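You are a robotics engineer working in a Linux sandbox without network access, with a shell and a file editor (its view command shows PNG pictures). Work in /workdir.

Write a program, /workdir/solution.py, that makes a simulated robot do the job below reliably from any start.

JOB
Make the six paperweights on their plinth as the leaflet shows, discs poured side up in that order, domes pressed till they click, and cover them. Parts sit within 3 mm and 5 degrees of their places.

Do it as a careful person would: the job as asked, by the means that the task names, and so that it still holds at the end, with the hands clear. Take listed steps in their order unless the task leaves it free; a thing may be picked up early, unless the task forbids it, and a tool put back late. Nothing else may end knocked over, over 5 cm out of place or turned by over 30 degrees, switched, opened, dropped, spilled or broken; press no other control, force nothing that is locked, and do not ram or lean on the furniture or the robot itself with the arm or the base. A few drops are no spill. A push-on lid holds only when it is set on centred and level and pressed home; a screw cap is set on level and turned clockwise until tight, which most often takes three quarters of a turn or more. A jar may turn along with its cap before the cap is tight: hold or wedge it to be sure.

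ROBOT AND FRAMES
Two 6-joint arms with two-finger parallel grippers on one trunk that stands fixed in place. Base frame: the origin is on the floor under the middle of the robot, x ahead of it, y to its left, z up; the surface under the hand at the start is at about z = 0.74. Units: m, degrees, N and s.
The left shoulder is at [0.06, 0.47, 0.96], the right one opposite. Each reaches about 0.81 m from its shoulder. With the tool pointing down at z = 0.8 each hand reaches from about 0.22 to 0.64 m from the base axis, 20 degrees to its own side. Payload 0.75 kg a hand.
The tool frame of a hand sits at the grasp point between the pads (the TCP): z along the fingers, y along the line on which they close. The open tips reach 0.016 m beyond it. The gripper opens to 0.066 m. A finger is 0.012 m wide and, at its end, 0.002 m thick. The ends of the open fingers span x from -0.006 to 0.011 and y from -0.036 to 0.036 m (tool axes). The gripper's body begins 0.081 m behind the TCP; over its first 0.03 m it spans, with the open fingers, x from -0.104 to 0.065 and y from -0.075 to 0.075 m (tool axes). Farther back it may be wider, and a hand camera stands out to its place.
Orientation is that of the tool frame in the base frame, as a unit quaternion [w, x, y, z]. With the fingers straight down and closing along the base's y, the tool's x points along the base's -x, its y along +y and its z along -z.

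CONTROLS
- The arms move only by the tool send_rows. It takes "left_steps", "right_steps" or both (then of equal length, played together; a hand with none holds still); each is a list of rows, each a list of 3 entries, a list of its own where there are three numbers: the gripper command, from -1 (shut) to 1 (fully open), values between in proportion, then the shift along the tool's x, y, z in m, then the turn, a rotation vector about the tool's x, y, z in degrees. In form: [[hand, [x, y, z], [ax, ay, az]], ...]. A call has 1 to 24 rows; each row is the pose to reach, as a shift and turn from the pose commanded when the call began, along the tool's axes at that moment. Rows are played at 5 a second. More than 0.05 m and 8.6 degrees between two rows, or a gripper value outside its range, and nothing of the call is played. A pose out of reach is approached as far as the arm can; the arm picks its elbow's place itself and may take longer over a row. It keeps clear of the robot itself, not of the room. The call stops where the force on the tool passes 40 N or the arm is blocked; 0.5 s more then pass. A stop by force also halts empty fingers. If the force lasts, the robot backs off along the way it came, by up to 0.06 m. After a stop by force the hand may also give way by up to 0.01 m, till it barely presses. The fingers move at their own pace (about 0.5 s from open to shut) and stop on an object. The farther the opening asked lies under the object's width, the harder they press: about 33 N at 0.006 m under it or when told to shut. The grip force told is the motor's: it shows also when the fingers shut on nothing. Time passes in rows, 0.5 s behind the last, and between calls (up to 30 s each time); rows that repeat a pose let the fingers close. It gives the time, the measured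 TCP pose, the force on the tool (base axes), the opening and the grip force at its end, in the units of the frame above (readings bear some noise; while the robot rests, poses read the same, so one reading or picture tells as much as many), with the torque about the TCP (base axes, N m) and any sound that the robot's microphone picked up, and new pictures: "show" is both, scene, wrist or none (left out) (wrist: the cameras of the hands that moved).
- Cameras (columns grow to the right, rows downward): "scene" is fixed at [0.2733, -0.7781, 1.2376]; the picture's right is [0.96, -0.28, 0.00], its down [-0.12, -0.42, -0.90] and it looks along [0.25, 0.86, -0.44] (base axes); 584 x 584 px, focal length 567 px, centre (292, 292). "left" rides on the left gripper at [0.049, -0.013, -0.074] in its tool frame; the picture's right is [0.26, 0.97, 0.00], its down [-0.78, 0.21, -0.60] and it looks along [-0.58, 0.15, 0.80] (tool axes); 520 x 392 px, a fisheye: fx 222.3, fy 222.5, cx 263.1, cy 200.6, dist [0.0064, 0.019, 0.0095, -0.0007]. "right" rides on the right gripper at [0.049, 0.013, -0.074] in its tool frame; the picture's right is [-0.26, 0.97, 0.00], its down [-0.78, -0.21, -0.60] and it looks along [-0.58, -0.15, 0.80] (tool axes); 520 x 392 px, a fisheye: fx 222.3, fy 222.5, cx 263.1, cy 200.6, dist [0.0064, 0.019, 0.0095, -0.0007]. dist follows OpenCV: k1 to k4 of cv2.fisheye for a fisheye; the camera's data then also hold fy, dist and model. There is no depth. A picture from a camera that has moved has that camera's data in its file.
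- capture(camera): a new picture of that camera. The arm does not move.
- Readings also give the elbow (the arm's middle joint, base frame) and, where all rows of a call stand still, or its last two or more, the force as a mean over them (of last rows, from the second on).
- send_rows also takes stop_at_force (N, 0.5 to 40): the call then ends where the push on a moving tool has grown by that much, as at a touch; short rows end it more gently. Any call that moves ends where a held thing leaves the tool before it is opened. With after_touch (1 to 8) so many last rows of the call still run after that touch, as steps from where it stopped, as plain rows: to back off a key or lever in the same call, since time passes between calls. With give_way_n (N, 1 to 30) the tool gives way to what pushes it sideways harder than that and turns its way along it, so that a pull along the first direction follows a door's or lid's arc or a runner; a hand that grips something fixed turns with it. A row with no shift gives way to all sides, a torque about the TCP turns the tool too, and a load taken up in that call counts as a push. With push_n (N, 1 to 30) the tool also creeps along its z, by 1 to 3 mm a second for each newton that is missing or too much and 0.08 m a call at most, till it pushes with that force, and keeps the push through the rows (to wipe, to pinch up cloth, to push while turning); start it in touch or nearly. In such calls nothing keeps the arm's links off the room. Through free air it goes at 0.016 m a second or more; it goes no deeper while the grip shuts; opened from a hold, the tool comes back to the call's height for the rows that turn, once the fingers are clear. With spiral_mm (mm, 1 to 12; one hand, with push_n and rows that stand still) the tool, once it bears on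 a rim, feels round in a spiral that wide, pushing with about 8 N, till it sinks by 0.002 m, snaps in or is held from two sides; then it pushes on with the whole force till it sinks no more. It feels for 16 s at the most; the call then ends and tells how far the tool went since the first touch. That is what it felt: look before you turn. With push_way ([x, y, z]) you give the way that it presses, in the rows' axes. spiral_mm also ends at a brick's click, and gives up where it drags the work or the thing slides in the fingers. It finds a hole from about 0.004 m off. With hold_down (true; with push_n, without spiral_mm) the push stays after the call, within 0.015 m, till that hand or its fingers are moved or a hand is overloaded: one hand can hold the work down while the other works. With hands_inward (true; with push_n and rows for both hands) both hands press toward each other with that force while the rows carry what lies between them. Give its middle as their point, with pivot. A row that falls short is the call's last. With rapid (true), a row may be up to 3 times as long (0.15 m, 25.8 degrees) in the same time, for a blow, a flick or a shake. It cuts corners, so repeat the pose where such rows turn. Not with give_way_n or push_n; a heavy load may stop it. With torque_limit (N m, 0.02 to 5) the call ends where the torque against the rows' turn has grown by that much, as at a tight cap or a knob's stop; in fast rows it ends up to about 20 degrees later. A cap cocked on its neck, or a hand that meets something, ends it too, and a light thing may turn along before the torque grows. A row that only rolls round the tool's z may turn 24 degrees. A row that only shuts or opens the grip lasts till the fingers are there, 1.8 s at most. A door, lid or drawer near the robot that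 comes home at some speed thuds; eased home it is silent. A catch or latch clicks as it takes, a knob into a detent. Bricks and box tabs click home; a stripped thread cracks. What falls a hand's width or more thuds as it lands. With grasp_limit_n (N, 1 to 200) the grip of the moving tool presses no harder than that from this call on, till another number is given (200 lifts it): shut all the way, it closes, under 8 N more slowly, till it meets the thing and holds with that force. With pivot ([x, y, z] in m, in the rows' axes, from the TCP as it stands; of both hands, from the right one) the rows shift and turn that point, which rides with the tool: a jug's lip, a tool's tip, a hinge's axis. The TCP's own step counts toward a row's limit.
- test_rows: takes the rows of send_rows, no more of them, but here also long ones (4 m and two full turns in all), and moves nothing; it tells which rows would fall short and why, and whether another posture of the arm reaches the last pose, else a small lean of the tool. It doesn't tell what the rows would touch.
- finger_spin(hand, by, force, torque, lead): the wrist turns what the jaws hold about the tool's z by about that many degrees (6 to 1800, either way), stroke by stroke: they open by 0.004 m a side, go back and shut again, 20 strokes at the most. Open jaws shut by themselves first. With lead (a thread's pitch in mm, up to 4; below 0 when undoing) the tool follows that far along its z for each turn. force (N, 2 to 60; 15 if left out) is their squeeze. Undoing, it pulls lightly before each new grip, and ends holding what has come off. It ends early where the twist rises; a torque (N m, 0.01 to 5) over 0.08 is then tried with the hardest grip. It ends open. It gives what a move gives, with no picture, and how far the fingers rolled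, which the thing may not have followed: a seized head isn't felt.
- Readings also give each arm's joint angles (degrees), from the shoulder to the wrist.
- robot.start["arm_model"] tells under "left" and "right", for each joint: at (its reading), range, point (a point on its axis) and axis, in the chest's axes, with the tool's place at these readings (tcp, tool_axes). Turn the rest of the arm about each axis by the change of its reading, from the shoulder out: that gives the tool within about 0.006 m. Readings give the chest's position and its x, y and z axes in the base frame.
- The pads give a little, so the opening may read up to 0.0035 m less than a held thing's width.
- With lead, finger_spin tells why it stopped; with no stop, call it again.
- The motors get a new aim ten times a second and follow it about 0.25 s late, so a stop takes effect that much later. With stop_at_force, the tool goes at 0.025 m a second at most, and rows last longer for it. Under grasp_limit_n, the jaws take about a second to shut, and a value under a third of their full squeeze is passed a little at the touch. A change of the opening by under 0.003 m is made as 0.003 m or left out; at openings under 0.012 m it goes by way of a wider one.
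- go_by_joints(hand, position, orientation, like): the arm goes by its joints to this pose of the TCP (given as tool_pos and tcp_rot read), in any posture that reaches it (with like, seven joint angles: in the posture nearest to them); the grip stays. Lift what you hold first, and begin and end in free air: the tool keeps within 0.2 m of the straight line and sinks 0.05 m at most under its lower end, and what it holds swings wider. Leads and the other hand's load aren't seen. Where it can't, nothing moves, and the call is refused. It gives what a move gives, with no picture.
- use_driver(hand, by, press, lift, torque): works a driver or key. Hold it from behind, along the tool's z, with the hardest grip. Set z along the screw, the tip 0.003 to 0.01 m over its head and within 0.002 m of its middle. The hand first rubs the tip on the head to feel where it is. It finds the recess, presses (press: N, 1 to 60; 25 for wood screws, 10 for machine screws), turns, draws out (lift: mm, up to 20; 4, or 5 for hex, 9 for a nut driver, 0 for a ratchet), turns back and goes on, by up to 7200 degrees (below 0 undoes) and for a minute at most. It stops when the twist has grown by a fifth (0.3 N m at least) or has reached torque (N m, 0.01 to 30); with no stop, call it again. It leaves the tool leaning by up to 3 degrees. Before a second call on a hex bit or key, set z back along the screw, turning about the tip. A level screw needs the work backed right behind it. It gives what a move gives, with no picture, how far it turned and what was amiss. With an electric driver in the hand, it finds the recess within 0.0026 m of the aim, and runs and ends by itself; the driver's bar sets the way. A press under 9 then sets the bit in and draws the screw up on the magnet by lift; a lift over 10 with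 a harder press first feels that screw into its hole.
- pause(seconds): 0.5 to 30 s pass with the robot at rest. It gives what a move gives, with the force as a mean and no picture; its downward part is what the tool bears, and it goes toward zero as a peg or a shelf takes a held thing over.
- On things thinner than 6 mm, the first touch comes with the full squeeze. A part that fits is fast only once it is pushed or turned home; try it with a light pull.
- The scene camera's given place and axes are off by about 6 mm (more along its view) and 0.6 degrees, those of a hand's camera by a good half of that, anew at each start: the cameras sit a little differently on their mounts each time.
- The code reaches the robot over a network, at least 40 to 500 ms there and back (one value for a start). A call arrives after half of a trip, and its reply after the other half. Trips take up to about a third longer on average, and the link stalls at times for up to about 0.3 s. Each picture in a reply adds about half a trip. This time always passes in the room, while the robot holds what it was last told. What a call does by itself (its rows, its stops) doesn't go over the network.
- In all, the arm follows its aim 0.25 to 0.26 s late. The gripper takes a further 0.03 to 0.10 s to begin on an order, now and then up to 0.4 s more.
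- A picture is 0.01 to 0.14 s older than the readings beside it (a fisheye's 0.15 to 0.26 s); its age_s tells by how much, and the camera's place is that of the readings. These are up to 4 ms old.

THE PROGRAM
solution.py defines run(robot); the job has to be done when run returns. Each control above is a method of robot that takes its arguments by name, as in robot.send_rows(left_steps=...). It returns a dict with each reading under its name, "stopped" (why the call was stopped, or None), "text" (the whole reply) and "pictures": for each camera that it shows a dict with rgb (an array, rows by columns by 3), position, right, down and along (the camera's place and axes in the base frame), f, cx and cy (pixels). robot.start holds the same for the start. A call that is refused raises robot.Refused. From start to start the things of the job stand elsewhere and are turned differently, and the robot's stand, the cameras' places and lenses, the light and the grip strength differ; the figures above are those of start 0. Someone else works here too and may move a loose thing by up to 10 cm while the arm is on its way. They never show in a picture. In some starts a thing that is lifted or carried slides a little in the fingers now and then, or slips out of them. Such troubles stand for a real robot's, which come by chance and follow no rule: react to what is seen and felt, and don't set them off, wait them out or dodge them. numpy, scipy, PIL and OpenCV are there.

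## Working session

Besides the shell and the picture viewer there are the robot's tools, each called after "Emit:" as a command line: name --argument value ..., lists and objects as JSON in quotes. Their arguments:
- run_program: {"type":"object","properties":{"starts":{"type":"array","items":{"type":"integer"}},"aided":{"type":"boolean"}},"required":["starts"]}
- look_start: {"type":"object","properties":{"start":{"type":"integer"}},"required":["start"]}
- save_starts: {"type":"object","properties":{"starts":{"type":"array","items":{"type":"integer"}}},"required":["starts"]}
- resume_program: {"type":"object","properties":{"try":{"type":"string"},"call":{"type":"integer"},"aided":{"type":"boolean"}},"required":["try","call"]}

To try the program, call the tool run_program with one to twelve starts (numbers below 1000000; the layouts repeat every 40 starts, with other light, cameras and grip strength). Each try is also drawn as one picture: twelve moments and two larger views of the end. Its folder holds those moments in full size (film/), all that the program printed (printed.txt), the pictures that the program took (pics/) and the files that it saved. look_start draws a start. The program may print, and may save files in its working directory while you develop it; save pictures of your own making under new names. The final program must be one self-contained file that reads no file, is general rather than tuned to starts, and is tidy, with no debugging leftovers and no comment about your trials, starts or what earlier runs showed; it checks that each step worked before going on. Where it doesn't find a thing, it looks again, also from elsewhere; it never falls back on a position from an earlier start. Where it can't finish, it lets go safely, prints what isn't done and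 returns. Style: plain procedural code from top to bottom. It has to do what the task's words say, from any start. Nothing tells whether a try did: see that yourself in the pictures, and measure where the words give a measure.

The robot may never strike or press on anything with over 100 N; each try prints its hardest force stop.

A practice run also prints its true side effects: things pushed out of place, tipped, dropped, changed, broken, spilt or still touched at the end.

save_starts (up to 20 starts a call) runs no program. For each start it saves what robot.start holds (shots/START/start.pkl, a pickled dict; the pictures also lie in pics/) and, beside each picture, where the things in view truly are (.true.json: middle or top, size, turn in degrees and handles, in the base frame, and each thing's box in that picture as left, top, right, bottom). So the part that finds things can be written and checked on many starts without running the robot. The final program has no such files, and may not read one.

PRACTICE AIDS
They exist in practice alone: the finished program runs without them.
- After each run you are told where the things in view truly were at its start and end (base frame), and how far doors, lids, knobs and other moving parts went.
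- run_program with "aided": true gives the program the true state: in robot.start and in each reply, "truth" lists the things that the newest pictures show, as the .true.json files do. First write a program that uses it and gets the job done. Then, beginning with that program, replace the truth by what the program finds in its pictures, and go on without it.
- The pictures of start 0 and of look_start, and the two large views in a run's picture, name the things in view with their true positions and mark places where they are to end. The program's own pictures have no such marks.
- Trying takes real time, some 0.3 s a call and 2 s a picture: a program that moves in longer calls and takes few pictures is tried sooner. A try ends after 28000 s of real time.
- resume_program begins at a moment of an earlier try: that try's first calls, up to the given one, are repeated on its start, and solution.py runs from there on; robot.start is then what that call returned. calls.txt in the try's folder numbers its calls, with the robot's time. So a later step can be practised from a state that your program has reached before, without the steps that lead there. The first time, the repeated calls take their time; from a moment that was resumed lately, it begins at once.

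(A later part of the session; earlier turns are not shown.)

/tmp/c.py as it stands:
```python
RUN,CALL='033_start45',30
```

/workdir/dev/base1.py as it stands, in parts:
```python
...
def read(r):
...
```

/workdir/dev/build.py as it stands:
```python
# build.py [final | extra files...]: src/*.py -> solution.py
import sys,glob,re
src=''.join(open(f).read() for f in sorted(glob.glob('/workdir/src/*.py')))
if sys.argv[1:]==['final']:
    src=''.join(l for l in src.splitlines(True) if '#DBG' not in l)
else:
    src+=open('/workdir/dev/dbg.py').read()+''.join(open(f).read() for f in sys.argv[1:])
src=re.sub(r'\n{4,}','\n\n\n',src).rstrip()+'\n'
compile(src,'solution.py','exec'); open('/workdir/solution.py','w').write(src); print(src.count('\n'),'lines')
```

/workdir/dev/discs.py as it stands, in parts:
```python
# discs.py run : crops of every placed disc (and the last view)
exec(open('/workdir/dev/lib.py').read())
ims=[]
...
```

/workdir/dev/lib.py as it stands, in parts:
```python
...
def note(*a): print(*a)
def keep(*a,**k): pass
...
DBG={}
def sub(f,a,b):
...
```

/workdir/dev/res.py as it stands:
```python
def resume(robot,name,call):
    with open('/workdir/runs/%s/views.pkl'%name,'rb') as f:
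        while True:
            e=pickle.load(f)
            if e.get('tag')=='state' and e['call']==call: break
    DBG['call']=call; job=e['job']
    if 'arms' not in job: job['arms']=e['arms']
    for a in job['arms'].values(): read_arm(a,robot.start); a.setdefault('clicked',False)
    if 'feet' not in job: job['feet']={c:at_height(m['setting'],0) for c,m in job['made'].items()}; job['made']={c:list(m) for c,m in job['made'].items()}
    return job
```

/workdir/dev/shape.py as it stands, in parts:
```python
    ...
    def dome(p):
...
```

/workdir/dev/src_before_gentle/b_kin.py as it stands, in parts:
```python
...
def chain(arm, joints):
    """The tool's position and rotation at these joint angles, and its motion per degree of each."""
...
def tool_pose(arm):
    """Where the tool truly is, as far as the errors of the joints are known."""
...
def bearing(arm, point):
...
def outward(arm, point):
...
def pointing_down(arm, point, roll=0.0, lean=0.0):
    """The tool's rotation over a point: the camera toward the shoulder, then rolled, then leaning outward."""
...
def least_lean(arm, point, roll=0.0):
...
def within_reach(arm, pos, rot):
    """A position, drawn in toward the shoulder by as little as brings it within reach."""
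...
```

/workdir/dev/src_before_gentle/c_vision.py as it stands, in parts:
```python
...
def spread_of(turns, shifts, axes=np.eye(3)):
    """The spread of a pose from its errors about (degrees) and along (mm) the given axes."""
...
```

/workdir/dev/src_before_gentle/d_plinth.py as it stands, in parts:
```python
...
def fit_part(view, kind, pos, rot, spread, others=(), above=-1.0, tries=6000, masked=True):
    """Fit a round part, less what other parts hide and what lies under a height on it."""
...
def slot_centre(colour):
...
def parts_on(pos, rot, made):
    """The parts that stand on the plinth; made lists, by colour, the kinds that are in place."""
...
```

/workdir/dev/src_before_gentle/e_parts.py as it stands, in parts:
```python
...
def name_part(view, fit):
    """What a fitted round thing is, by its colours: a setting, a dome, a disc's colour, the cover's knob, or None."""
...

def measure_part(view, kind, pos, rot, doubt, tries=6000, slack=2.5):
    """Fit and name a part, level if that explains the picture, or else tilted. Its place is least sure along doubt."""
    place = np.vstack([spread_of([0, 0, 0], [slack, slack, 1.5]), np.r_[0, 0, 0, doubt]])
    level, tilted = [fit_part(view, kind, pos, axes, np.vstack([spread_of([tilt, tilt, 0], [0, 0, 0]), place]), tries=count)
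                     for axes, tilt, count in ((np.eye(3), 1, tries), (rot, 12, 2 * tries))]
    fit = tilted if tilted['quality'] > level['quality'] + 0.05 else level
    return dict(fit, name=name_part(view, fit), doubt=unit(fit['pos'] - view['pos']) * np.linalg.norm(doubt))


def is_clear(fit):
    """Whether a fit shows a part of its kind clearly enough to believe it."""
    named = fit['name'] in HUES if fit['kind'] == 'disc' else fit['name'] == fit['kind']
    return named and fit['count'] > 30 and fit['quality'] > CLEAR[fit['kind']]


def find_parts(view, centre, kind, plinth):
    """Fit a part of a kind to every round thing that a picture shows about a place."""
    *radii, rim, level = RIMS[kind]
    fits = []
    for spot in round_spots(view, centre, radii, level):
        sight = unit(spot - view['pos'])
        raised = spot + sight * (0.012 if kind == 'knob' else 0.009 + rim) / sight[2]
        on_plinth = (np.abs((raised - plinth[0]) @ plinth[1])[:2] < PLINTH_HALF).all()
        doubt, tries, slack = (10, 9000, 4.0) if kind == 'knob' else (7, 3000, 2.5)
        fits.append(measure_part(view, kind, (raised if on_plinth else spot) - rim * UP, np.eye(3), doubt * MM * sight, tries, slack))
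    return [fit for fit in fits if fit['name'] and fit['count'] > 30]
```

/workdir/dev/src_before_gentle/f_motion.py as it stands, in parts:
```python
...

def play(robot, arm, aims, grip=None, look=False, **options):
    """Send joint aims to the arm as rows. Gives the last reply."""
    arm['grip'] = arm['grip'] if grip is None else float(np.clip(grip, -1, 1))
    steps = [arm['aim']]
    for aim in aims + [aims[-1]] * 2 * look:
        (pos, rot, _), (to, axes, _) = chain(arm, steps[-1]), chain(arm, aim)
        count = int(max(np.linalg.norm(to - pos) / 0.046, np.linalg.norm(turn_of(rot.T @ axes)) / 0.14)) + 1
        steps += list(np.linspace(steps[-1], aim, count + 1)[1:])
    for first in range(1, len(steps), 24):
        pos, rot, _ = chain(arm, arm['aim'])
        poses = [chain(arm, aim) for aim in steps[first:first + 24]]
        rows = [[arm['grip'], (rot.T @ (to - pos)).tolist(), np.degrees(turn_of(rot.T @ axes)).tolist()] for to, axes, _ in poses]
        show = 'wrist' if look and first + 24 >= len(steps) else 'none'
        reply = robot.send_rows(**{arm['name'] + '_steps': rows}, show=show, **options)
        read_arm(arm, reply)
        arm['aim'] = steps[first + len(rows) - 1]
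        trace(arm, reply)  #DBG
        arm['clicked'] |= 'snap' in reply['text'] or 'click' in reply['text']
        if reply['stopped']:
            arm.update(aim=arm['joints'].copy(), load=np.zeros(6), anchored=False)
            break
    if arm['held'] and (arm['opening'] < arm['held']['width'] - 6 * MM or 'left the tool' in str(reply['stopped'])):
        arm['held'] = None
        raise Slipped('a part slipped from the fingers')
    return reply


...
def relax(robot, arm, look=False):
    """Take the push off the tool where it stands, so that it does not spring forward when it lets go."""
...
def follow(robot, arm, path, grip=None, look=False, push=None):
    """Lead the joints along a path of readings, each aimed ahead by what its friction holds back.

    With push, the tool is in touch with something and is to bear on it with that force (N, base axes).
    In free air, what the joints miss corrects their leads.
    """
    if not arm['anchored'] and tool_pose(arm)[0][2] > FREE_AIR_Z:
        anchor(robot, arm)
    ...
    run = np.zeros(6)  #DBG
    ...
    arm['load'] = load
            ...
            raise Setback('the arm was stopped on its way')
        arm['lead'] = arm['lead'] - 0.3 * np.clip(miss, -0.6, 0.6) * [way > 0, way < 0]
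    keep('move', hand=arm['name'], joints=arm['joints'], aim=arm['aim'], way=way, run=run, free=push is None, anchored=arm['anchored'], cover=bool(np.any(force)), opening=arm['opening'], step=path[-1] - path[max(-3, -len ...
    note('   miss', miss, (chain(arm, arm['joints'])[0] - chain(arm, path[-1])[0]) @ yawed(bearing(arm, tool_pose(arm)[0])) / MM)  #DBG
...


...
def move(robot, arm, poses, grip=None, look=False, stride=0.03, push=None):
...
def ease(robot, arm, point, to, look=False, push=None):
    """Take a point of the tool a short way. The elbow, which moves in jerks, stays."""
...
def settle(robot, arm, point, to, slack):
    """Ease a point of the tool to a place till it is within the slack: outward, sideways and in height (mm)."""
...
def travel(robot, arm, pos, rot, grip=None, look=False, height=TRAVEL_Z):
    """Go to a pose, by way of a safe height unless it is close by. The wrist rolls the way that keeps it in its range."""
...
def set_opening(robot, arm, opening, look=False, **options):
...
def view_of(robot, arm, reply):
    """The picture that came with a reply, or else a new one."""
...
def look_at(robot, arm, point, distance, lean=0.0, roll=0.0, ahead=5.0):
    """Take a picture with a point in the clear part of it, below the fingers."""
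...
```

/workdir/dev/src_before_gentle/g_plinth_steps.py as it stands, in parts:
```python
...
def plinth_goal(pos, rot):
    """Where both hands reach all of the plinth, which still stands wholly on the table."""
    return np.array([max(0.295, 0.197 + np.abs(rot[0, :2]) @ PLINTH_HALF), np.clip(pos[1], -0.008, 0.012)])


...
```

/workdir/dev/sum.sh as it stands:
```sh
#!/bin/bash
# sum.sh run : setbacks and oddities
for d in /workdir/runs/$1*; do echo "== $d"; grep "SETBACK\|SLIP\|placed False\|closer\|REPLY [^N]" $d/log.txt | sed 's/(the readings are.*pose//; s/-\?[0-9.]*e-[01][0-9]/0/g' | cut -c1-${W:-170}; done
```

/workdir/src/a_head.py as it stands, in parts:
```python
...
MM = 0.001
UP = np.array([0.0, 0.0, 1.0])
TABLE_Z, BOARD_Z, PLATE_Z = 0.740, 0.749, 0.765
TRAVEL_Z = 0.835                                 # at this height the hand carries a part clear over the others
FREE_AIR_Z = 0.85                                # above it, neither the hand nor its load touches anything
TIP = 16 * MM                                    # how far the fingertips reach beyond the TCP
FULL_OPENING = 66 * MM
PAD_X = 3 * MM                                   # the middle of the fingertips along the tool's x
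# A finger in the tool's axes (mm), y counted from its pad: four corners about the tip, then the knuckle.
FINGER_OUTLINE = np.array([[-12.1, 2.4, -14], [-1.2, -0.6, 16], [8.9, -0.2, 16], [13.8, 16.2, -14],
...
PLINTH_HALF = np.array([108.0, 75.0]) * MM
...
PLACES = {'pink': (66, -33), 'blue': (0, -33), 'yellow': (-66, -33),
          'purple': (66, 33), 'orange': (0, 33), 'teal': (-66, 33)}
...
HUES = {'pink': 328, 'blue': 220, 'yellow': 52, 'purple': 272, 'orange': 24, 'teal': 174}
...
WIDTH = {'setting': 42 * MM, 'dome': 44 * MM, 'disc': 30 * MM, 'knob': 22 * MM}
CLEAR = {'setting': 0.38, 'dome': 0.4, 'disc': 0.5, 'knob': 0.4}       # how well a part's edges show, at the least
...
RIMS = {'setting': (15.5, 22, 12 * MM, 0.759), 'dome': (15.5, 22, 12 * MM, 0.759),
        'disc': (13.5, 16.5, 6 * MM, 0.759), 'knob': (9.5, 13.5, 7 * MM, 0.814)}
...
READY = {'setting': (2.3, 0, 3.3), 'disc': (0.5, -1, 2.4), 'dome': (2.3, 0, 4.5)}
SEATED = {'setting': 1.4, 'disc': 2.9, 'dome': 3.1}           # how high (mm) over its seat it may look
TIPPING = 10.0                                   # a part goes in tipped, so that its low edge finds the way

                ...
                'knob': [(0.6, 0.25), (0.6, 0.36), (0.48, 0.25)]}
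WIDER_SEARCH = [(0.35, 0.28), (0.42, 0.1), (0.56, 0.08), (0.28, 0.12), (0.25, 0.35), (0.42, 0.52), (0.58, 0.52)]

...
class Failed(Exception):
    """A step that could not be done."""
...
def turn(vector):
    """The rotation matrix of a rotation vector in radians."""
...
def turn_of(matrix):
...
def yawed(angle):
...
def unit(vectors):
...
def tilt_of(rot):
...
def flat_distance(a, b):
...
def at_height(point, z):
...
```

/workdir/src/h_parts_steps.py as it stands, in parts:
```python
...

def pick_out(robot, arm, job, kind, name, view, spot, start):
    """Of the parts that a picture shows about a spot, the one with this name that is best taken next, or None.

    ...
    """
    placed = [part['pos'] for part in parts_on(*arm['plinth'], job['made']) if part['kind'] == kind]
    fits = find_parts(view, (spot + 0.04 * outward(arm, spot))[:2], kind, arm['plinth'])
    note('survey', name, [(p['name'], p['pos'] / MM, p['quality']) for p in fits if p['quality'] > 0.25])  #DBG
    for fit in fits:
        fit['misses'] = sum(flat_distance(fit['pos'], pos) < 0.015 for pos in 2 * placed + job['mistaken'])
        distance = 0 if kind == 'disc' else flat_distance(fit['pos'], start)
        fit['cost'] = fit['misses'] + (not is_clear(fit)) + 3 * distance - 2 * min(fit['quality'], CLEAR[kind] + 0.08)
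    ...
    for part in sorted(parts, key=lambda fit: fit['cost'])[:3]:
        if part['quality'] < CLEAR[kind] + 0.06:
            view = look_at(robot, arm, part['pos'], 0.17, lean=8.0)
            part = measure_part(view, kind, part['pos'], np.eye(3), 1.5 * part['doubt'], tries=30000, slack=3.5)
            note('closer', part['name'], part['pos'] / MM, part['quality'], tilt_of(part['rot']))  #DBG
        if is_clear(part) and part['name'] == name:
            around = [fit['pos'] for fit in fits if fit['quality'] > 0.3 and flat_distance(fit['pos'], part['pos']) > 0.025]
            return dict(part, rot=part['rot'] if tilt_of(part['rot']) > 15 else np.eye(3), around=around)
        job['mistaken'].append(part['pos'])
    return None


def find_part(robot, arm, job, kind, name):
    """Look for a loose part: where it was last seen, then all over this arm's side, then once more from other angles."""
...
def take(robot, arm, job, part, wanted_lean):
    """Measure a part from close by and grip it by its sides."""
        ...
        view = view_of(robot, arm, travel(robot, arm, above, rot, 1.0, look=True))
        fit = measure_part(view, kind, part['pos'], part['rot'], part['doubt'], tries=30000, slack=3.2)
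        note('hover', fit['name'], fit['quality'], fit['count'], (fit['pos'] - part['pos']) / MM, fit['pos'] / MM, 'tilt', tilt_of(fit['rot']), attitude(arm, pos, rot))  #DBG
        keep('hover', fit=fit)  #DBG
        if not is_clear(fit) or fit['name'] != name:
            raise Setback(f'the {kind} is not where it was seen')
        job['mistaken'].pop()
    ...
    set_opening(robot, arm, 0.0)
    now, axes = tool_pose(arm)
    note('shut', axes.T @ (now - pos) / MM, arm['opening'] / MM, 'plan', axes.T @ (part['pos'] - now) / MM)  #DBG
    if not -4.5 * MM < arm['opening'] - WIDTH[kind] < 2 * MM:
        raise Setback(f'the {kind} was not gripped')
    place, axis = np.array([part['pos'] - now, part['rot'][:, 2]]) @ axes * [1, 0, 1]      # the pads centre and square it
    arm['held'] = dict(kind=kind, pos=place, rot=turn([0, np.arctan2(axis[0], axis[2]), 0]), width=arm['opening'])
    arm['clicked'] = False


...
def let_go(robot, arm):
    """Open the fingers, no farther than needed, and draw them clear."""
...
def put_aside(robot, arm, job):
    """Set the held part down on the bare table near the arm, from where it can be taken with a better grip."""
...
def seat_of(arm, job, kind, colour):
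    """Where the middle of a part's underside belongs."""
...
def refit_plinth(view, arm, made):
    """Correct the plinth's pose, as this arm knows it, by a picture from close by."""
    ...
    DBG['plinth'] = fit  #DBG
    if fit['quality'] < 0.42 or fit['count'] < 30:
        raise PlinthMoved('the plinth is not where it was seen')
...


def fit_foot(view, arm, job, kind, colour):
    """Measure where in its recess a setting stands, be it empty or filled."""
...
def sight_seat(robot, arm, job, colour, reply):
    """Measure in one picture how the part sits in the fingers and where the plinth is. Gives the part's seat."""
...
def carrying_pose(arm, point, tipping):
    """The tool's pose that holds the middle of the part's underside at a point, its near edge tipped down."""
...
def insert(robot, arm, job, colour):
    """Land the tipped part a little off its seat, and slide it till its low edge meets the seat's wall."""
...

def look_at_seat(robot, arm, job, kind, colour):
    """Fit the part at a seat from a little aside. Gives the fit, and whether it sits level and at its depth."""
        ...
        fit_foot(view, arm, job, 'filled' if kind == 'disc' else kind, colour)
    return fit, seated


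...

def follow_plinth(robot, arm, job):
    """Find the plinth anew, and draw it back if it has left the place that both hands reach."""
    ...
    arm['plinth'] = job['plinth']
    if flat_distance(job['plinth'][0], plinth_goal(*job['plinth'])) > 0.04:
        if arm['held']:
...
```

```bash
cd /workdir; cp -r src dev/src_033; cat > /tmp/e.py <<'EOF'
exec(open('/workdir/dev/lib.py').read())
# plinth goal
sub('g_', '''    """Where both hands reach all of the plinth, which still stands wholly on the table."""
    return np.array([max(0.295, 0.197 + np.abs(rot[0, :2]) @ PLINTH_HALF), np.clip(pos[1], -0.008, 0.012)])''',
'''    """Where both hands reach all of the plinth: wholly on the table, and its recesses clear of the robot's stand."""
    on_table = TABLE_FROM + np.abs(rot[0, :2]) @ PLINTH_HALF
    off_stand = STAND_CLEARS + max((rot @ slot_centre(colour))[0] for colour in PLACES)
    return np.array([max(on_table, off_stand), np.clip(pos[1], -0.008, 0.012)])''')
sub('a_', "TRAVEL_Z = 0.835 ", "TABLE_FROM = 0.197                               # the table's near edge\nSTAND_CLEARS = 0.266                             # from this x on, a hand gets down past the robot's stand\nTRAVEL_Z = 0.835 ")
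sub('a_', "(0.25, 0.35), (0.42, 0.52), (0.58, 0.52)]", "(0.3, 0.4)]")
sub('h_', "plinth_goal(*job['plinth'])) > 0.04", "plinth_goal(*job['plinth'])) > 0.025")
# rows
sub('f_', '''def play(robot, arm, aims, grip=None, look=False, **options):''', '''def steps_between(arm, first, last):
    """Joint aims that lead from one to another, no farther apart than a row may step."""
    (pos, rot, _), (to, axes, _) = chain(arm, first), chain(arm, last)
    if np.linalg.norm(to - pos) < 0.046 and np.linalg.norm(turn_of(rot.T @ axes)) < 0.14:
        return [last]
    return steps_between(arm, first, (first + last) / 2) + steps_between(arm, (first + last) / 2, last)


def play(robot, arm, aims, grip=None, look=False, **options):''')
sub('f_', '''        (pos, rot, _), (to, axes, _) = chain(arm, steps[-1]), chain(arm, aim)
        count = int(max(np.linalg.norm(to - pos) / 0.046, np.linalg.norm(turn_of(rot.T @ axes)) / 0.14)) + 1
        steps += list(np.linspace(steps[-1], aim, count + 1)[1:])
''', '''        steps += steps_between(arm, steps[-1], aim)
''')
sub('f_', '''        arm['lead'] = arm['lead'] - 0.3 * np.clip(miss, -0.6, 0.6) * [way > 0, way < 0]
''', '''        if np.abs(miss).max() > 1.7:
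            note('DRIFT', miss)  #DBG
            arm['anchored'] = False
        else:
            arm['lead'] = arm['lead'] - 0.3 * np.clip(miss, -0.6, 0.6) * [way > 0, way < 0]
''')
sub('f_', "    In free air, what the joints miss corrects their leads.\n", "    In free air, what the joints miss corrects their leads; a wide miss means that a row fell short.\n")
sub('f_', '''    now, axes = tool_pose(arm)
    z = max(height''', '''    now, axes = tool_pose(arm)
    if not arm['anchored'] and now[2] < FREE_AIR_Z:
        move(robot, arm, [(within_reach(arm, at_height(now, FREE_AIR_Z + 0.015), axes), axes)], push=0 * UP)
        now, axes = tool_pose(arm)
    z = max(height''')
# fits
sub('e_', '''def measure_part(view, kind, pos, rot, doubt, tries=6000, slack=2.5):
    """Fit and name a part, level if that explains the picture, or else tilted. Its place is least sure along doubt."""
    place = np.vstack([spread_of([0, 0, 0], [slack, slack, 1.5]), np.r_[0, 0, 0, doubt]])
    level, tilted = [fit_part(view, kind, pos, axes, np.vstack([spread_of([tilt, tilt, 0], [0, 0, 0]), place]), tries=count)
                     for axes, tilt, count in ((np.eye(3), 1, tries), (rot, 12, 2 * tries))]
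    fit = tilted if tilted['quality'] > level['quality'] + 0.05 else level
    return dict(fit, name=name_part(view, fit), doubt=unit(fit['pos'] - view['pos']) * np.linalg.norm(doubt))


def is_clear(fit):
    """Whether a fit shows a part of its kind clearly enough to believe it."""
    named = fit['name'] in HUES if fit['kind'] == 'disc' else fit['name'] == fit['kind']
    return named and fit['count'] > 30 and fit['quality'] > CLEAR[fit['kind']]
''', '''def fit_tipped(view, level, place):
    """Fit a part anew as if it leant on something, to any side, with its rim where a level fit has it."""
    fits, rim = [], RIMS[level['kind']][2]
    for side in range(0, 360, 60):
        rot, tilts = turn(np.radians(18) * yawed(side)[:, 0]), spread_of([7, 7, 0], [0, 0, 0])
        tilts[:, 3:] = np.cross(rim * rot[:, 2], tilts[:, :3])
        fits.append(fit_part(view, level['kind'], level['pos'] + rim * (UP - rot[:, 2]), rot, np.vstack([tilts, place]), tries=12000))
    return fits


def measure_part(view, kind, pos, rot, doubt, tries=6000, slack=2.5, thorough=False):
    """Fit and name a part, level if that explains the picture, or else tilted. Its place is least sure along doubt."""
    place = np.vstack([spread_of([0, 0, 0], [slack, slack, 1.5]), np.r_[0, 0, 0, doubt]])
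    level, *tilted = [fit_part(view, kind, pos, axes, np.vstack([spread_of([tilt, tilt, 0], [0, 0, 0]), place]), tries=count)
                      for axes, tilt, count in ((np.eye(3), 1, tries), (rot, 12, 2 * tries))]
    if thorough and level['quality'] < CLEAR[kind] + 0.12:
        tilted += fit_tipped(view, level, place)
    fit = max(tilted, key=lambda fit: fit['quality'])
    fit = fit if fit['quality'] > level['quality'] + 0.04 else level
    return dict(fit, name=name_part(view, fit), doubt=unit(fit['pos'] - view['pos']) * np.linalg.norm(doubt))


def is_clear(fit, margin=0.0):
    """Whether a fit shows a part of its kind clearly enough to believe it."""
    named = fit['name'] in HUES if fit['kind'] == 'disc' else fit['name'] == fit['kind']
    return named and fit['count'] > 30 and fit['quality'] > CLEAR[fit['kind']] + margin


def is_on(plinth, point, margin=0.0):
    return (np.abs((point - plinth[0]) @ plinth[1])[:2] < PLINTH_HALF + margin).all()
''')
sub('e_', '''        on_plinth = (np.abs((raised - plinth[0]) @ plinth[1])[:2] < PLINTH_HALF).all()
        doubt, tries, slack = (10, 9000, 4.0) if kind == 'knob' else (7, 3000, 2.5)
        fits.append(measure_part(view, kind, (raised if on_plinth else spot) - rim * UP, np.eye(3), doubt * MM * sight, tries, slack))
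''', '''        pos = (raised if is_on(plinth, raised) else spot) - rim * UP
        doubt, tries, slack = (10, 9000, 4.0) if kind == 'knob' else (7, 3000, 2.5)
        fits.append(measure_part(view, kind, pos, np.eye(3), doubt * MM * sight, tries, slack))
''')
sub('h_', '''def pick_out(robot''', '''def is_placed(arm, job, fit):
    """Whether a fit lies where a part of its kind has been put already."""
    return any(flat_distance(fit['pos'], seat_of(arm, job, fit['kind'], colour)) < 0.02
               for colour, kinds in job['made'].items() if fit['kind'] in kinds)


def is_loose(arm, job, fit, name):
    """Whether a fit from close by shows a part with this name that has no place yet.

    Faint edges will do, but not on the plinth, whose recesses and speckles can look like a part.
    """
    margin = -0.07 if not is_on(arm['plinth'], fit['pos'], 0.015) else 0.07 * (name == 'setting')
    return fit['name'] == name and is_clear(fit, margin) and not is_placed(arm, job, fit)


def pick_out(robot''')
sub('h_', '''    placed = [part['pos'] for part in parts_on(*arm['plinth'], job['made']) if part['kind'] == kind]
''', '')
sub('h_', '''        fit['misses'] = sum(flat_distance(fit['pos'], pos) < 0.015 for pos in 2 * placed + job['mistaken'])
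''', '''        fit['misses'] = 2 * is_placed(arm, job, fit) + sum(flat_distance(fit['pos'], pos) < 0.015 for pos in job['mistaken'])
''')
sub('h_', '''        if part['quality'] < CLEAR[kind] + 0.06:
            view = look_at(robot, arm, part['pos'], 0.17, lean=8.0)
            part = measure_part(view, kind, part['pos'], np.eye(3), 1.5 * part['doubt'], tries=30000, slack=3.5)
''', '''        seen_at = part['pos']
        if part['quality'] < CLEAR[kind] + 0.06 or is_on(arm['plinth'], seen_at, 0.015):
            view = look_at(robot, arm, seen_at, 0.17, lean=8.0)
            part = measure_part(view, kind, seen_at, np.eye(3), 1.5 * part['doubt'], tries=30000, slack=3.5, thorough=True)
''')
sub('h_', "        if is_clear(part) and part['name'] == name:\n            around", "        if is_loose(arm, job, part, name):\n            around")
sub('h_', '''        job['mistaken'].append(part['pos'])
    return None''', '''        job['mistaken'].append(seen_at)
    return None''')
sub('h_', "part['doubt'], tries=30000, slack=3.2)", "part['doubt'], tries=30000, slack=3.2, thorough=True)")
sub('h_', "        if not is_clear(fit) or fit['name'] != name:\n            raise", "        if not is_loose(arm, job, fit, name):\n            raise")
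sub('h_', '''    if not -4.5 * MM < arm['opening'] - WIDTH[kind] < 2 * MM:
        raise''', '''    if not -4.5 * MM < arm['opening'] - WIDTH[kind] < 2 * MM:
        set_opening(robot, arm, min(max(arm['opening'], WIDTH[kind]) + 10 * MM, FULL_OPENING))
        move(robot, arm, [(above, rot)], stride=0.012)
        raise''')
EOF
python3 /tmp/e.py; cat dev/exp20.py; grep -h "placed" runs/03[23]*/log.txt | awk '{print $4,$5}' | sort | uniq -c;  grep -h "placed False" runs/03[23]*/log.txt | cut -c1-170
```

```text
def sight2(robot, arm, job, colour, reply):
    view = view_of(robot, arm, reply)
    seat = sight_seat(robot, arm, job, colour, reply)
    view['free'] = free_pixels(view, arm['held'])
    pos, rot = arm['plinth']
    f = fit_part(view, 'setting', pos + rot @ slot_centre(colour) - RECESS_DEPTH * UP, rot, spread_of([0, 0, 0], [1.2, 1.2, 0]), [], RECESS_DEPTH, tries=3000)
    job['feet'][colour] = at_height(rot.T @ (f['pos'] - pos), 0)
    return seat_of(arm, job, 'disc', colour), f['quality']

def run(robot):
    job=resume(robot,RUN,CALL); arm=job['arms']['right']; kind='disc'; job['mistaken']=[]
    for colour,lat in zip(PLACES,LATS):
      try:
        note('=====',kind,colour,lat)
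        seat=seat_of(arm,job,kind,colour)
        part=find_part(robot,arm,job,kind,colour)
        take(robot,arm,job,part,max(0, least_lean(arm, seat + 0.015 * UP) - 6))
        tipping=choose_tipping(arm,seat); way=-outward(arm,seat)*np.sign(tipping); side=np.cross(UP,outward(arm,seat))
        reply = travel(robot, arm, *carrying_pose(arm, seat - 3 * MM * way + 30 * MM * UP, tipping), look=True)
        seat,q=sight2(robot,arm,job,colour,reply)
        start = seat - 3 * MM * way + 15 * MM * UP + lat*MM*side
        move(robot, arm, [carrying_pose(arm, start, tipping)], stride=0.006)
        settle(robot, arm, arm['held']['pos'], start, (1.5, 1.0, 2.0))
        z=max(6.0,26-arm['held']['pos'][2]/MM)-SINK
        ease(robot, arm, arm['held']['pos'], at_height(start, seat[2] + z * MM), push=0 * UP)
        for stroke in (1.0,2.0,3.0):
            ease(robot, arm, arm['held']['pos'], seat + stroke*MM*way + z*MM*UP + lat*MM*side, push=0 * UP)
            before=held_pose(arm)[0]
            reply=relax(robot,arm,look=True); moved=held_pose(arm)[0]-before
            seat,q=sight2(robot,arm,job,colour,reply)
            gap=(held_pose(arm)[0]-seat)@yawed(bearing(arm,seat))/MM
            note('STROKE',stroke,'z',z,'gap',gap,'relax',moved@yawed(bearing(arm,seat))/MM,'q',q,'tip',tipping)
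            if (held_pose(arm)[0]-seat)@way>-1.0*MM: break
        before=tool_pose(arm)[0]; arm['held']=None
        view_of(robot,arm,set_opening(robot,arm,0.032,look=True))
        pos,rot=tool_pose(arm); note('OPEN',(pos-before)@yawed(bearing(arm,seat))/MM)
        move(robot, arm, [(pos + 0.02 * UP, rot)], stride=0.01)
        fit,seated=look_at_seat(robot,arm,job,kind,colour)
        job['made'][colour].append(kind); job.pop('last seen',None)
        print(colour,np.round(gap,1),seated)
      except Setback as e:
        note('SETBACK',e); print(colour,e)
        if arm['held']: put_aside(robot,arm,job)
     18 False disc
      1 False dome
      2 False setting
     79 True disc
     72 True dome
     89 True setting
c77 v29 placed False setting yellow setting (0.385 170 [-0.69 2.36 0.75] 0) (0.547 170 [-0.77 3.63 1.56] 7.1)
c78 v30 placed False setting yellow setting (0.413 170 [-0.51 2.45 0.74] 0) (0.553 172 [-0.46 3.66 1.39] 7.4)
c223 v77 placed False disc orange orange (0.702 44 [-1.23 0.56 -0.04] 2.26e-06) (0.742 44 [0.16 0.72 3.38] 7.3)
c224 v78 placed False disc orange orange (0.675 44 [-1.09 0.54 0.07] 2.26e-06) (0.737 44 [0.14 0.73 3.23] 6.4)
c321 v110 placed False dome purple dome (0.439 111 [-0.94 0.95 -0.18] 0) (0.57 111 [0.51 0.30 3.13] 1.0)
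c240 v123 placed False disc purple purple (0.386 44 [-0.05 1.02 -0.15] 8.54e-07) (0.41 44 [0.29 1.99 1.70] 3.9)
c241 v124 placed False disc purple purple (0.341 44 [0.03 1.11 -0.19] 0) (0.391 44 [1.30 0.91 1.56] 6.7)
c263 v131 placed False disc purple purple (0.363 44 [-0.42 0.49 -0.20] 1.71e-06) (0.411 44 [1.93 1.30 3.75] 3.9)
c264 v132 placed False disc purple purple (0.409 44 [0.76 -0.52 0.08] 1.71e-06) (0.415 44 [2.30 1.77 4.23] 3.0)
c288 v139 placed False disc purple purple (0.374 44 [-0.99 1.02 -0.04] 1.91e-06) (0.404 44 [-0.16 1.68 2.15] 2.5)
c289 v140 placed False disc purple purple (0.374 44 [-0.36 -0.25 0.01] 1.91e-06) (0.41 44 [1.24 0.74 3.12] 4.3)
c318 v147 placed False disc purple purple (0.353 44 [-0.01 0.55 -0.23] 2.09e-06) (0.41 44 [2.94 -0.19 1.99] 2.8)
c319 v148 placed False disc purple purple (0.345 44 [-0.18 0.56 -0.21] 2.26e-06) (0.426 44 [2.68 -0.11 2.00] 1.9)
c338 v153 placed False disc purple purple (0.386 44 [0.91 -0.42 -0.02] 2.26e-06) (0.414 44 [2.07 0.72 2.85] 2.0)
c339 v154 placed False disc purple purple (0.391 44 [1.11 -0.45 0.02] 1.91e-06) (0.423 44 [1.90 0.98 2.53] 0.842)
c359 v161 placed False disc purple purple (0.364 44 [-0.94 0.36 -0.18] 1.48e-06) (0.426 44 [0.27 2.32 3.22] 7.6)
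c360 v162 placed False disc purple purple (0.372 44 [-0.90 0.89 -0.17] 1.21e-06) (0.386 44 [2.15 0.38 3.60] 3.8)
c384 v169 placed False disc purple purple (0.407 44 [-0.16 1.21 0.03] 8.54e-07) (0.409 44 [1.31 -0.04 1.73] 3.6)
c385 v170 placed False disc purple purple (0.371 44 [0.18 0.34 -0.21] 8.54e-07) (0.404 44 [1.31 0.72 1.65] 4.4)
c403 v175 placed False disc purple purple (0.384 44 [0.20 -0.03 -0.25] 0) (0.364 44 [1.28 1.22 2.25] 2.1)
c404 v176 placed False disc purple purple (0.372 44 [0.45 0.60 -0.20] 0) (0.415 44 [3.05 0.46 3.06] 1.2)
```

```bash
cd /workdir; cat > /tmp/e.py <<'EOF'
exec(open('/workdir/dev/lib.py').read())
s=open('src/h_parts_steps.py').read()
a=s.index('def look_at_seat('); b=s.index('def follow_plinth(')
s=s[:a]+'''def look_at_seat(robot, arm, job, kind, colour, roll):
    """Fit the part at a seat from a little aside. Gives the fit, and whether it sits level and at its depth."""
    seat = seat_of(arm, job, kind, colour)
    pos = seat + 0.062 * UP + 0.012 * outward(arm, seat)
    rot = pointing_down(arm, seat, roll, max(14, least_lean(arm, pos, roll)))
    view = view_of(robot, arm, travel(robot, arm, pos, rot, 1.0, look=True))
    made = dict(job['made'], **{colour: job['made'].get(colour, []) + [kind]})
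    refit_plinth(view, arm, made)
    seat, rot = seat_of(arm, job, kind, colour), arm['plinth'][1]
    others = [part for part in parts_on(*arm['plinth'], made) if part['colour'] != colour]
    above, margin, aside, height, tilt = SEATED[kind]
    level = fit_part(view, kind, seat, rot, spread_of([0, 0, 0], [1.2, 1.2, 0.5]), others, above * MM)
    free = fit_part(view, kind, seat + 3 * MM * UP, rot, spread_of([7, 7, 0], [3, 3, 3]), others, above * MM, tries=24000)
    fit = free if free['quality'] > level['quality'] + margin else level
    fit.update(name=name_part(view, fit), doubt=2 * MM * unit(seat - view['pos']))
    seated = (is_clear(fit) and flat_distance(fit['pos'], seat) < aside * MM
              and fit['pos'][2] - seat[2] < height * MM and tilt_of(rot.T @ fit['rot']) < tilt)
    note('placed', seated, kind, colour, fit['name'], *[(f['quality'], f['count'], rot.T @ (f['pos'] - seat) / MM, tilt_of(rot.T @ f['rot'])) for f in (level, free)])  #DBG
    keep('placed', fits=[fit, DBG['plinth']])  #DBG
    if seated and kind != 'dome':
        fit_foot(view, arm, job, 'filled' if kind == 'disc' else kind, colour)
    return fit if seated else max(fit, dict(fit, **free), key=lambda fit: fit['quality']), seated


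def touch_top(robot, arm, top):
    """Bring the shut fingertips down on a point."""
    rot = pointing_down(arm, top, 0, least_lean(arm, top + TIP * UP) + 3)
    move(robot, arm, [(top + 11.5 * MM * UP - rot @ FINGERTIPS, rot)], -1.0, stride=0.008)
    settle(robot, arm, FINGERTIPS, top + 6.5 * MM * UP, (1.5, 1.5, 3.0))
    return ease(robot, arm, FINGERTIPS, top - 1.5 * MM * UP, push=0 * UP)


def press_dome(robot, arm, dome):
    """Press on a dome's top, harder by steps, till it clicks."""
    reply = touch_top(robot, arm, dome['pos'] + 22 * MM * dome['rot'][:, 2])
    for force in (6, 11, 16, 20, 24, 27):
        if arm['clicked'] or reply['stopped']:
            break
        reply = follow(robot, arm, [arm['joints']] * 4, push=-force * UP)
        note('press', force, (tool_pose(arm)[0] + tool_pose(arm)[1] @ FINGERTIPS - dome['pos']) @ yawed(bearing(arm, dome['pos'])) / MM, reply[arm['name'] + '_contact_force'])  #DBG
    follow(robot, arm, [arm['joints']] * 3, push=0 * UP)


def nudge_disc(robot, arm, disc, colour):
    """Slide a disc that has caught on its setting's rim toward the middle of the recess, with the fingertips on it."""
    pos, rot = arm['plinth']
    top = disc['pos'] + 7 * MM * disc['rot'][:, 2]
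    shift = at_height(pos + rot @ slot_centre(colour) - disc['pos'], 0)
    touch_top(robot, arm, top)
    start = tool_pose(arm)[0]
    for beyond in (2, 5, 8):
        ease(robot, arm, FINGERTIPS, top + shift + beyond * MM * unit(shift) - 2 * MM * UP, push=0.5 * unit(shift))
        note('nudge', shift / MM, (tool_pose(arm)[0] - start) / MM, (tool_pose(arm)[0] + tool_pose(arm)[1] @ FINGERTIPS - top) / MM)  #DBG
        if (tool_pose(arm)[0] - start - shift) @ unit(shift) > 0:
            break
    relax(robot, arm)


def finish_part(robot, arm, job, kind, colour):
    """See from several sides that a part sits in its place; press a dome home, and free a disc that has caught.

    Gives whether that is done, and else the part if it lies close by.
    """
    name = colour if kind == 'disc' else kind
    for looks, roll in enumerate((0, 30, -30, 0, 30, -30)):
        fit, seated = look_at_seat(robot, arm, job, kind, colour, roll)
        found = is_clear(fit) and fit['name'] == name
        if found and seated and kind == 'dome' and not arm['clicked']:
            press_dome(robot, arm, fit)
        if found and seated and (kind != 'dome' or arm['clicked']):
            return True, None
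        if found and kind == 'disc' and looks > 0:
            nudge_disc(robot, arm, fit, colour)
        elif looks > 1:
            break
    return False, fit if found and kind != 'disc' else None


def add_part(robot, arm, job, kind, colour):
    """Fetch a part and put it in its place; after a setback, go on from how things then stand."""
    name = colour if kind == 'disc' else kind
    job['mistaken'], job['in the way'], trouble, at_seat, stray = [], [], None, False, None
    for _ in range(14):
        note('=====', kind, colour)  #DBG
        keep('state', job=job, kind=kind, colour=colour, call=DBG['call'])  #DBG
        try:
            if isinstance(trouble, PlinthMoved):
                follow_plinth(robot, arm, job)
            if isinstance(trouble, BadGrip):
                put_aside(robot, arm, job)
            seat, trouble = seat_of(arm, job, kind, colour), None
            if not at_seat:
                if not arm['held']:
                    part, stray = stray or find_part(robot, arm, job, kind, name), None
                    take(robot, arm, job, part, max(0, least_lean(arm, seat + 0.015 * UP) - 6))
                insert(robot, arm, job, colour)
                at_seat = True
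                let_go(robot, arm)
            done, stray = finish_part(robot, arm, job, kind, colour)
            if done:
                job['made'].setdefault(colour, []).append(kind)
                job.pop('last seen', None)
                return
            job['last seen'], at_seat = seat, False
        except Slipped as slip:
            note('SLIP', tool_pose(arm)[0] / MM)  #DBG
            trouble, job['last seen'] = slip, tool_pose(arm)[0]
            at_seat = flat_distance(job['last seen'], seat_of(arm, job, kind, colour)) < 0.02
        except Setback as setback:
            note('SETBACK', setback)  #DBG
            trouble = setback
    raise Failed(f'the {kind} of the {colour} paperweight could not be placed')


'''+s[b:]
open('src/h_parts_steps.py','w').write(s)
sub('a_',"SEATED = {'setting': 1.4, 'disc': 2.9, 'dome': 3.1}           # how high (mm) over its seat it may look\n",
"""# A seated part: from what height (mm) it shows, by how much a level fit may fall short of a free one,
# and how far aside (mm), how high (mm) and how tilted it may look.
SEATED = {'setting': (3.4, 0.04, 3.3, 1.4, 4.5), 'disc': (6.5, 0.12, 4.5, 2.9, 8), 'dome': (-1, 0.04, 3.3, 3.1, 4.5)}
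""")
sub('a_',"# A finger in the tool's axes", "FINGERTIPS = np.array([3.8 * MM, 0, TIP])        # where the shut fingers touch what is under them\n# A finger in the tool's axes")
EOF
python3 /tmp/e.py; cat > dev/exp23.py <<'EOF'
def run(robot):
    job=resume(robot,RUN,CALL); arm=job['arms']['right']; kind='disc'; job['mistaken']=[]; job['in the way']=[]
    for colour,off in zip(PLACES,OFFS):
      try:
        note('=====',kind,colour,off)
        seat=seat_of(arm,job,kind,colour)
        part=find_part(robot,arm,job,kind,colour)
        take(robot,arm,job,part,max(0, least_lean(arm, seat + 0.015 * UP) - 6))
        reply = travel(robot, arm, *carrying_pose(arm, seat + 30 * MM * UP, 0), look=True)
        seat=sight_seat(robot,arm,job,colour,reply)
        start = seat + 11 * MM * UP + yawed(bearing(arm,seat))@np.r_[off,0]*MM
        move(robot, arm, [carrying_pose(arm, start+4*MM*UP, 0)], stride=0.006)
        settle(robot, arm, arm['held']['pos'], start, (1.0, 1.0, 1.5))
        sight_seat(robot,arm,job,colour,relax(robot,arm,look=True))
        let_go(robot,arm)
        done,stray=finish_part(robot,arm,job,kind,colour)
        job['made'][colour].append(kind); job.pop('last seen',None)
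        print(colour,off,done)
      except Setback as e:
        note('SETBACK',e); print(colour,e)
        if arm['held']: put_aside(robot,arm,job)
EOF
grep -n "===== disc pink" runs/032_start*/log.txt | head; echo "RUN,CALL='027_start11',116; OFFS=[(5,0),(-5,0),(0,6),(0,-6),(6,6),(-4,7)]" > /tmp/c.py; python3 dev/build.py dev/res.py /tmp/c.py dev/exp23.py
```

```text
runs/032_start0/log.txt:288:c148 v54 ===== disc pink
runs/032_start1/log.txt:276:c154 v51 ===== disc pink
runs/032_start11/log.txt:265:c136 v53 ===== disc pink
runs/032_start13/log.txt:273:c152 v51 ===== disc pink
runs/032_start2/log.txt:305:c170 v61 ===== disc pink
runs/032_start3/log.txt:315:c169 v62 ===== disc pink
1663 lines
```

Emit:
resume_program --try "027_start11" --call 116

```text
start 11: the program ran to its end; ended at 503 s after 104 calls; force stops 0; side effects: none; picture: runs/037_start11/film.png
truly, at the start (base frame, m): slate plinth middle [0.468, -0.035, 0.752], turned -63.0 degrees; metal setting middle [0.455, 0.221, 0.758], turned -87.0 degrees; teal poured disc middle [0.435, -0.36, 0.759], turned -93.0 degrees; metal setting middle [0.459, 0.15, 0.758], turned -87.0 degrees; orange poured disc middle [0.493, -0.364, 0.759], turned -93.0 degrees; metal setting middle [0.527, 0.225, 0.758], turned -87.0 degrees; purple poured disc middle [0.443, -0.237, 0.759], turned -93.0 degrees; metal setting middle [0.531, 0.153, 0.758], turned -87.0 degrees; yellow poured disc middle [0.497, -0.302, 0.759], turned -93.0 degrees; metal setting middle [0.599, 0.229, 0.758], turned -87.0 degrees; blue poured disc middle [0.501, -0.24, 0.759], turned -93.0 degrees; metal setting middle [0.635, 0.127, 0.758], turned 22.0 degrees; pink poured disc middle [0.439, -0.298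, 0.759], turned -93.0 degrees; clear cover middle [0.622, -0.309, 0.784], turned -93.0 degrees; glass dome middle [0.447, 0.365, 0.76], turned -87.0 degrees; glass dome middle [0.451, 0.293, 0.76], turned -87.0 degrees
truly, at the end (base frame, m): slate plinth middle [0.334, -0.012, 0.752], turned -63.0 degrees; metal setting middle [0.333, -0.085, 0.77], turned -119.0 degrees; teal poured disc middle [0.332, 0.063, 0.775], turned -46.0 degrees; metal setting middle [0.303, -0.026, 0.77], turned -109.0 degrees; orange poured disc middle [0.362, 0.003, 0.775], turned -40.0 degrees; metal setting middle [0.275, 0.034, 0.77], turned -118.0 degrees; purple poured disc middle [0.392, -0.054, 0.775], turned -7.0 degrees; metal setting middle [0.393, -0.055, 0.77], turned -109.0 degrees; yellow poured disc middle [0.275, 0.034, 0.775], turned -49.0 degrees; metal setting middle [0.362, 0.003, 0.77], turned -115.0 degrees; blue poured disc middle [0.304, -0.025, 0.775], turned -61.0 degrees; metal setting middle [0.332, 0.063, 0.77], turned -5.0 degrees; pink poured disc middle [0.333, -0.085, 0.775], turned -65.0 degrees; clear cover middle [0.622, -0.309, 0.784], turned -93.0 degrees; glass dome middle [0.451, 0.293, 0.76], turned -87.0 degrees; glass dome middle [0.519, 0.369, 0.76], turned -87.0 degrees
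pink (5, 0) True
blue (-5, 0) True
yellow (0, 6) True
purple (0, -6) True
orange (6, 6) True
teal (-4, 7) True
```

```bash
cd /workdir; grep "=====\|placed\|nudge\|gap\|SETB\|DRIFT" runs/037*/log.txt | cut -c1-170
```

```text
c116 v-1 ===== disc pink (5 0)
c125 v5 gap disc pink [-0.29 1.95 27.7]
c129 v6 gap disc pink [4.62 -0.70 11.5]
c132 v7 placed True disc pink pink (0.834 44 [0.38 0.06 0.02] 0) (0.847 44 [0.66 -0.38 0.57] 1.3)
c132 v7 ===== disc blue (-5 0)
c138 v10 gap disc blue [0.08 0.01 30.0]
c142 v11 gap disc blue [-4.91 0.25 9.59]
c145 v12 placed True disc blue blue (0.789 44 [-0.57 0.30 0.17] 1.21e-06) (0.788 44 [-0.26 -0.23 1.18] 1.6)
c145 v12 ===== disc yellow (0 6)
c151 v15 gap disc yellow [-1.32 -0.23 27.1]
c154 v16 gap disc yellow [0.84 5.98 11.2]
c157 v17 placed True disc yellow yellow (0.88 44 [-0.23 0.25 0.34] 1.48e-06) (0.893 44 [0.04 -0.03 1.18] 0.634)
c157 v17 ===== disc purple (0 -6)
c166 v23 gap disc purple [-7.52 2.04 27.2]
c171 v24 gap disc purple [0.35 -5.46 11.7]
c174 v25 placed True disc purple purple (0.811 44 [-0.62 0.21 0.06] 1.21e-06) (0.824 44 [-0.57 0.20 0.27] 0.984)
c174 v25 ===== disc orange (6 6)
c180 v28 gap disc orange [-1.17 1.11 24.9]
c185 v29 gap disc orange [7.02 5.21 10.5]
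c188 v30 placed True disc orange orange (0.856 44 [0.42 -0.14 0.01] 0) (0.861 44 [0.75 -0.69 1.23] 0.845)
c188 v30 ===== disc teal (-4 7)
c200 v36 gap disc teal [0.37 0.50 33.8]
c207 v37 gap disc teal [-6.20 7.63 9.38]
c210 v38 placed False disc teal teal (0.418 44 [0.14 1.96 0.27] 0) (0.564 44 [1.18 -1.44 5.98] 5.3)
c211 v39 placed False disc teal teal (0.418 44 [1.41 0.83 0.04] 8.54e-07) (0.563 44 [0.35 1.07 2.59] 10.6)
c216 v39 nudge [-2.31 0.61 0.00] [-1.29 0.10 -0.44] [0.20 2.72 2.92]
c217 v39 nudge [-2.31 0.61 0.00] [-2.38 -0.31 -0.10] [-0.88 2.15 3.28]
c218 v39 nudge [-2.31 0.61 0.00] [-2.65 -0.77 -0.05] [-1.18 1.65 3.32]
c220 v40 placed True disc teal teal (0.824 44 [-2.42 -0.89 0.05] 1.48e-06) (0.831 44 [-2.43 -1.31 0.73] 1.3)
```

```bash
cd /workdir; cat > /tmp/e.py <<'EOF'
exec(open('/workdir/dev/lib.py').read())
sub('h_','''    fit = free if free['quality'] > level['quality'] + margin else level
    fit.update(name=name_part(view, fit), doubt=2 * MM * unit(seat - view['pos']))
''','''    fit = level if level['quality'] > max(free['quality'] - margin, CLEAR[kind]) else free
    fit.update(name=name_part(view, fit), doubt=2 * MM * unit(seat - view['pos']))
''')
sub('h_',"    return fit if seated else max(fit, dict(fit, **free), key=lambda fit: fit['quality']), seated\n","    return fit, seated\n")
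import re
for d in sorted(glob.glob('runs/03[23]*')):
    L=open(d+'/log.txt').read().split('\n'); first=[];later=[];new=False; P={'setting':[],'disc':[],'dome':[]}; PL=[]
    for i,l in enumerate(L):
        if '=====' in l: new=True
        if '   foot' in l and 'gap disc' in L[i+1]:
            (first if new else later).append(float(l.split()[3])); new=False
        if '   plinth' in l: PL.append((float(l.split()[3]),int(l.split()[4])))
        m=re.search(r'placed True (\w+) \w+ \w+ \(([\d.]+).*\) \(([\d.]+)',l)
        if m: P[m.group(1)].append((float(m.group(2)),float(m.group(3))-float(m.group(2))))
    if first: print(d[5:],np.array(first)[:7],'later',min(later),'| placed min q, max gain',[(np.array(v)[:,0].min().round(2).item(),np.array(v)[:,1].max().round(2).item()) for v in P.values() if v],'plinth',np.min(PL,0))
EOF
python3 /tmp/e.py
```

```text
032_start0 [0.37 0.46 0.4  0.38 0.43 0.43 0.47] later 0.431 | placed min q, max gain [(0.53, 0.01), (0.66, 0.06), (0.45, 0.18)] plinth [ 0.55 52.  ]
032_start1 [0.44 0.44 0.44 0.49 0.5  0.47] later 0.476 | placed min q, max gain [(0.5, 0.03), (0.74, 0.03), (0.44, 0.19)] plinth [ 0.55 71.  ]
032_start11 [0.45 0.39 0.42 0.45 0.4  0.41] later 0.428 | placed min q, max gain [(0.52, 0.03), (0.79, 0.03), (0.46, 0.12)] plinth [ 0.5 75. ]
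032_start13 [0.5  0.46 0.4  0.47 0.45 0.44 0.42] later 0.388 | placed min q, max gain [(0.54, 0.03), (0.79, 0.02), (0.51, 0.07)] plinth [ 0.55 67.  ]
032_start2 [0.4  0.46 0.44 0.44 0.48 0.44] later 0.464 | placed min q, max gain [(0.64, 0.03), (0.77, 0.06), (0.44, 0.23)] plinth [ 0.55 60.  ]
032_start3 [0.43 0.38 0.43 0.51 0.46 0.46] later 0.418 | placed min q, max gain [(0.54, 0.02), (0.7, 0.04), (0.47, 0.16)] plinth [ 0.47 85.  ]
033_start14 [0.42 0.41 0.43 0.39 0.42 0.37] later 0.35 | placed min q, max gain [(0.48, 0.03), (0.78, 0.05), (0.45, 0.2)] plinth [ 0.56 61.  ]
033_start16 [0.49 0.51 0.48 0.5  0.49 0.44] later 0.542 | placed min q, max gain [(0.55, 0.02), (0.71, 0.03), (0.43, 0.26)] plinth [ 0.57 56.  ]
033_start17 [0.47 0.42 0.44 0.46 0.42 0.48 0.42] later 0.44 | placed min q, max gain [(0.48, 0.04), (0.68, 0.03), (0.38, 0.24)] plinth [ 0.58 50.  ]
033_start18 [0.44 0.46 0.39 0.49 0.43] later 0.435 | placed min q, max gain [(0.56, 0.0), (0.74, 0.01)] plinth [ 0.6 77. ]
033_start19 [0.42 0.42 0.44 0.43 0.42 0.46 0.42] later 0.4 | placed min q, max gain [(0.48, 0.01), (0.66, 0.02), (0.47, 0.21)] plinth [ 0.45 78.  ]
033_start4 [0.44 0.48 0.41 0.41 0.4  0.38] later 0.376 | placed min q, max gain [(0.56, 0.01), (0.58, 0.1), (0.44, 0.15)] plinth [ 0.54 79.  ]
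033_start46 [0.46 0.45 0.45 0.53 0.54 0.43] later 0.41 | placed min q, max gain [(0.55, 0.04), (0.71, 0.05), (0.45, 0.21)] plinth [ 0.54 64.  ]
033_start47 [0.43 0.45 0.45 0.3  0.32 0.31 0.22] later 0.182 | placed min q, max gain [(0.54, 0.0), (0.78, 0.03)] plinth [ 0.59 82.  ]
```

```bash
cd /workdir; cat > /tmp/a.py <<'EOF'
import glob,re,numpy as np
np.set_printoptions(precision=2,suppress=True,linewidth=200)
R=[];S=[]
for d in sorted(glob.glob('runs/02[3-7]*')+glob.glob('runs/03[23]*')):
    for l in open(d+'/log.txt'):
        m=re.search(r'placed (\w+) (dome|setting) \w+ \w+ \(([\d.]+) \d+ \[(.*?)\] .*?\) \(([\d.]+) (\d+) \[(.*?)\] ([\d.e-]+)\)',l)
        if m:
            p=list(map(float,m.group(7).split())); row=[float(m.group(3)),float(m.group(5)),np.hypot(p[0],p[1]),p[2],float(m.group(8)),int(m.group(6))]
            if m.group(1)=='False': print(d,l.strip()[:150])
            else: (R if m.group(2)=='dome' else S).append(row)
        if '   plinth' in l and float(l.split()[3])<0.49: print(d,l.strip())
for A in (R,S): print(len(A)); print(np.percentile(A,[0,5,50,95,99,100],axis=0))
EOF
python3 /tmp/a.py; grep -h -B1 "=====\|placed" runs/03[23]*/log.txt | grep " press " | awk '{print $4}' | sort -n | uniq -c
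```

```text
runs/032_start11 c77 v29 placed False setting yellow setting (0.385 170 [-0.69 2.36 0.75] 0) (0.547 170 [-0.77 3.63 1.56] 7.1)
runs/032_start11 c78 v30 placed False setting yellow setting (0.413 170 [-0.51 2.45 0.74] 0) (0.553 172 [-0.46 3.66 1.39] 7.4)
runs/032_start3 c346 v118    plinth 0.472 114 [0.43 -2.52 0.40] tilt 0.0796
runs/033_start19 c316 v106    plinth 0.453 78 [0.31 -0.15 0.38] tilt 0.32
runs/033_start4 c321 v110 placed False dome purple dome (0.439 111 [-0.94 0.95 -0.18] 0) (0.57 111 [0.51 0.30 3.13] 1.0)
108
[[  0.38   0.54   0.05   1.13   0.15 110.  ]
 [  0.43   0.56   0.25   1.43   0.29 110.  ]
 [  0.56   0.63   1.07   2.07   0.79 111.  ]
 [  0.67   0.7    2.19   2.56   1.76 112.  ]
 [  0.69   0.7    2.5    2.69   2.18 112.  ]
 [  0.69   0.71   2.78   2.85   4.   112.  ]]
137
[[  0.46   0.47   0.37  -1.05   0.09 103.  ]
 [  0.49   0.51   0.7   -0.78   0.33 162.8 ]
 [  0.56   0.57   1.24  -0.08   1.3  171.  ]
 [  0.64   0.64   1.91   0.54   2.3  173.  ]
 [  0.68   0.69   2.1    0.76   2.7  173.64]
 [  0.7    0.7    2.32   0.94   2.9  174.  ]]
```

```bash
cd /workdir; cat > /tmp/e.py <<'EOF'
exec(open('/workdir/dev/lib.py').read())
sub('a_',"'dome': (-1, 0.04, 3.3, 3.1, 4.5)","'dome': (-1, 0.04, 3.6, 3.9, 4.5)")
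sub('h_',"if fit['quality'] < 0.42 or fit['count'] < 30:","if fit['quality'] < 0.37 or fit['count'] < 30:")
EOF
python3 /tmp/e.py; python3 dev/build.py; sed -i 's/placed False\\|closer/placed False\\|DRIFT\\|nudge\\|closer/' dev/sum.sh
```

```text
1631 lines
```

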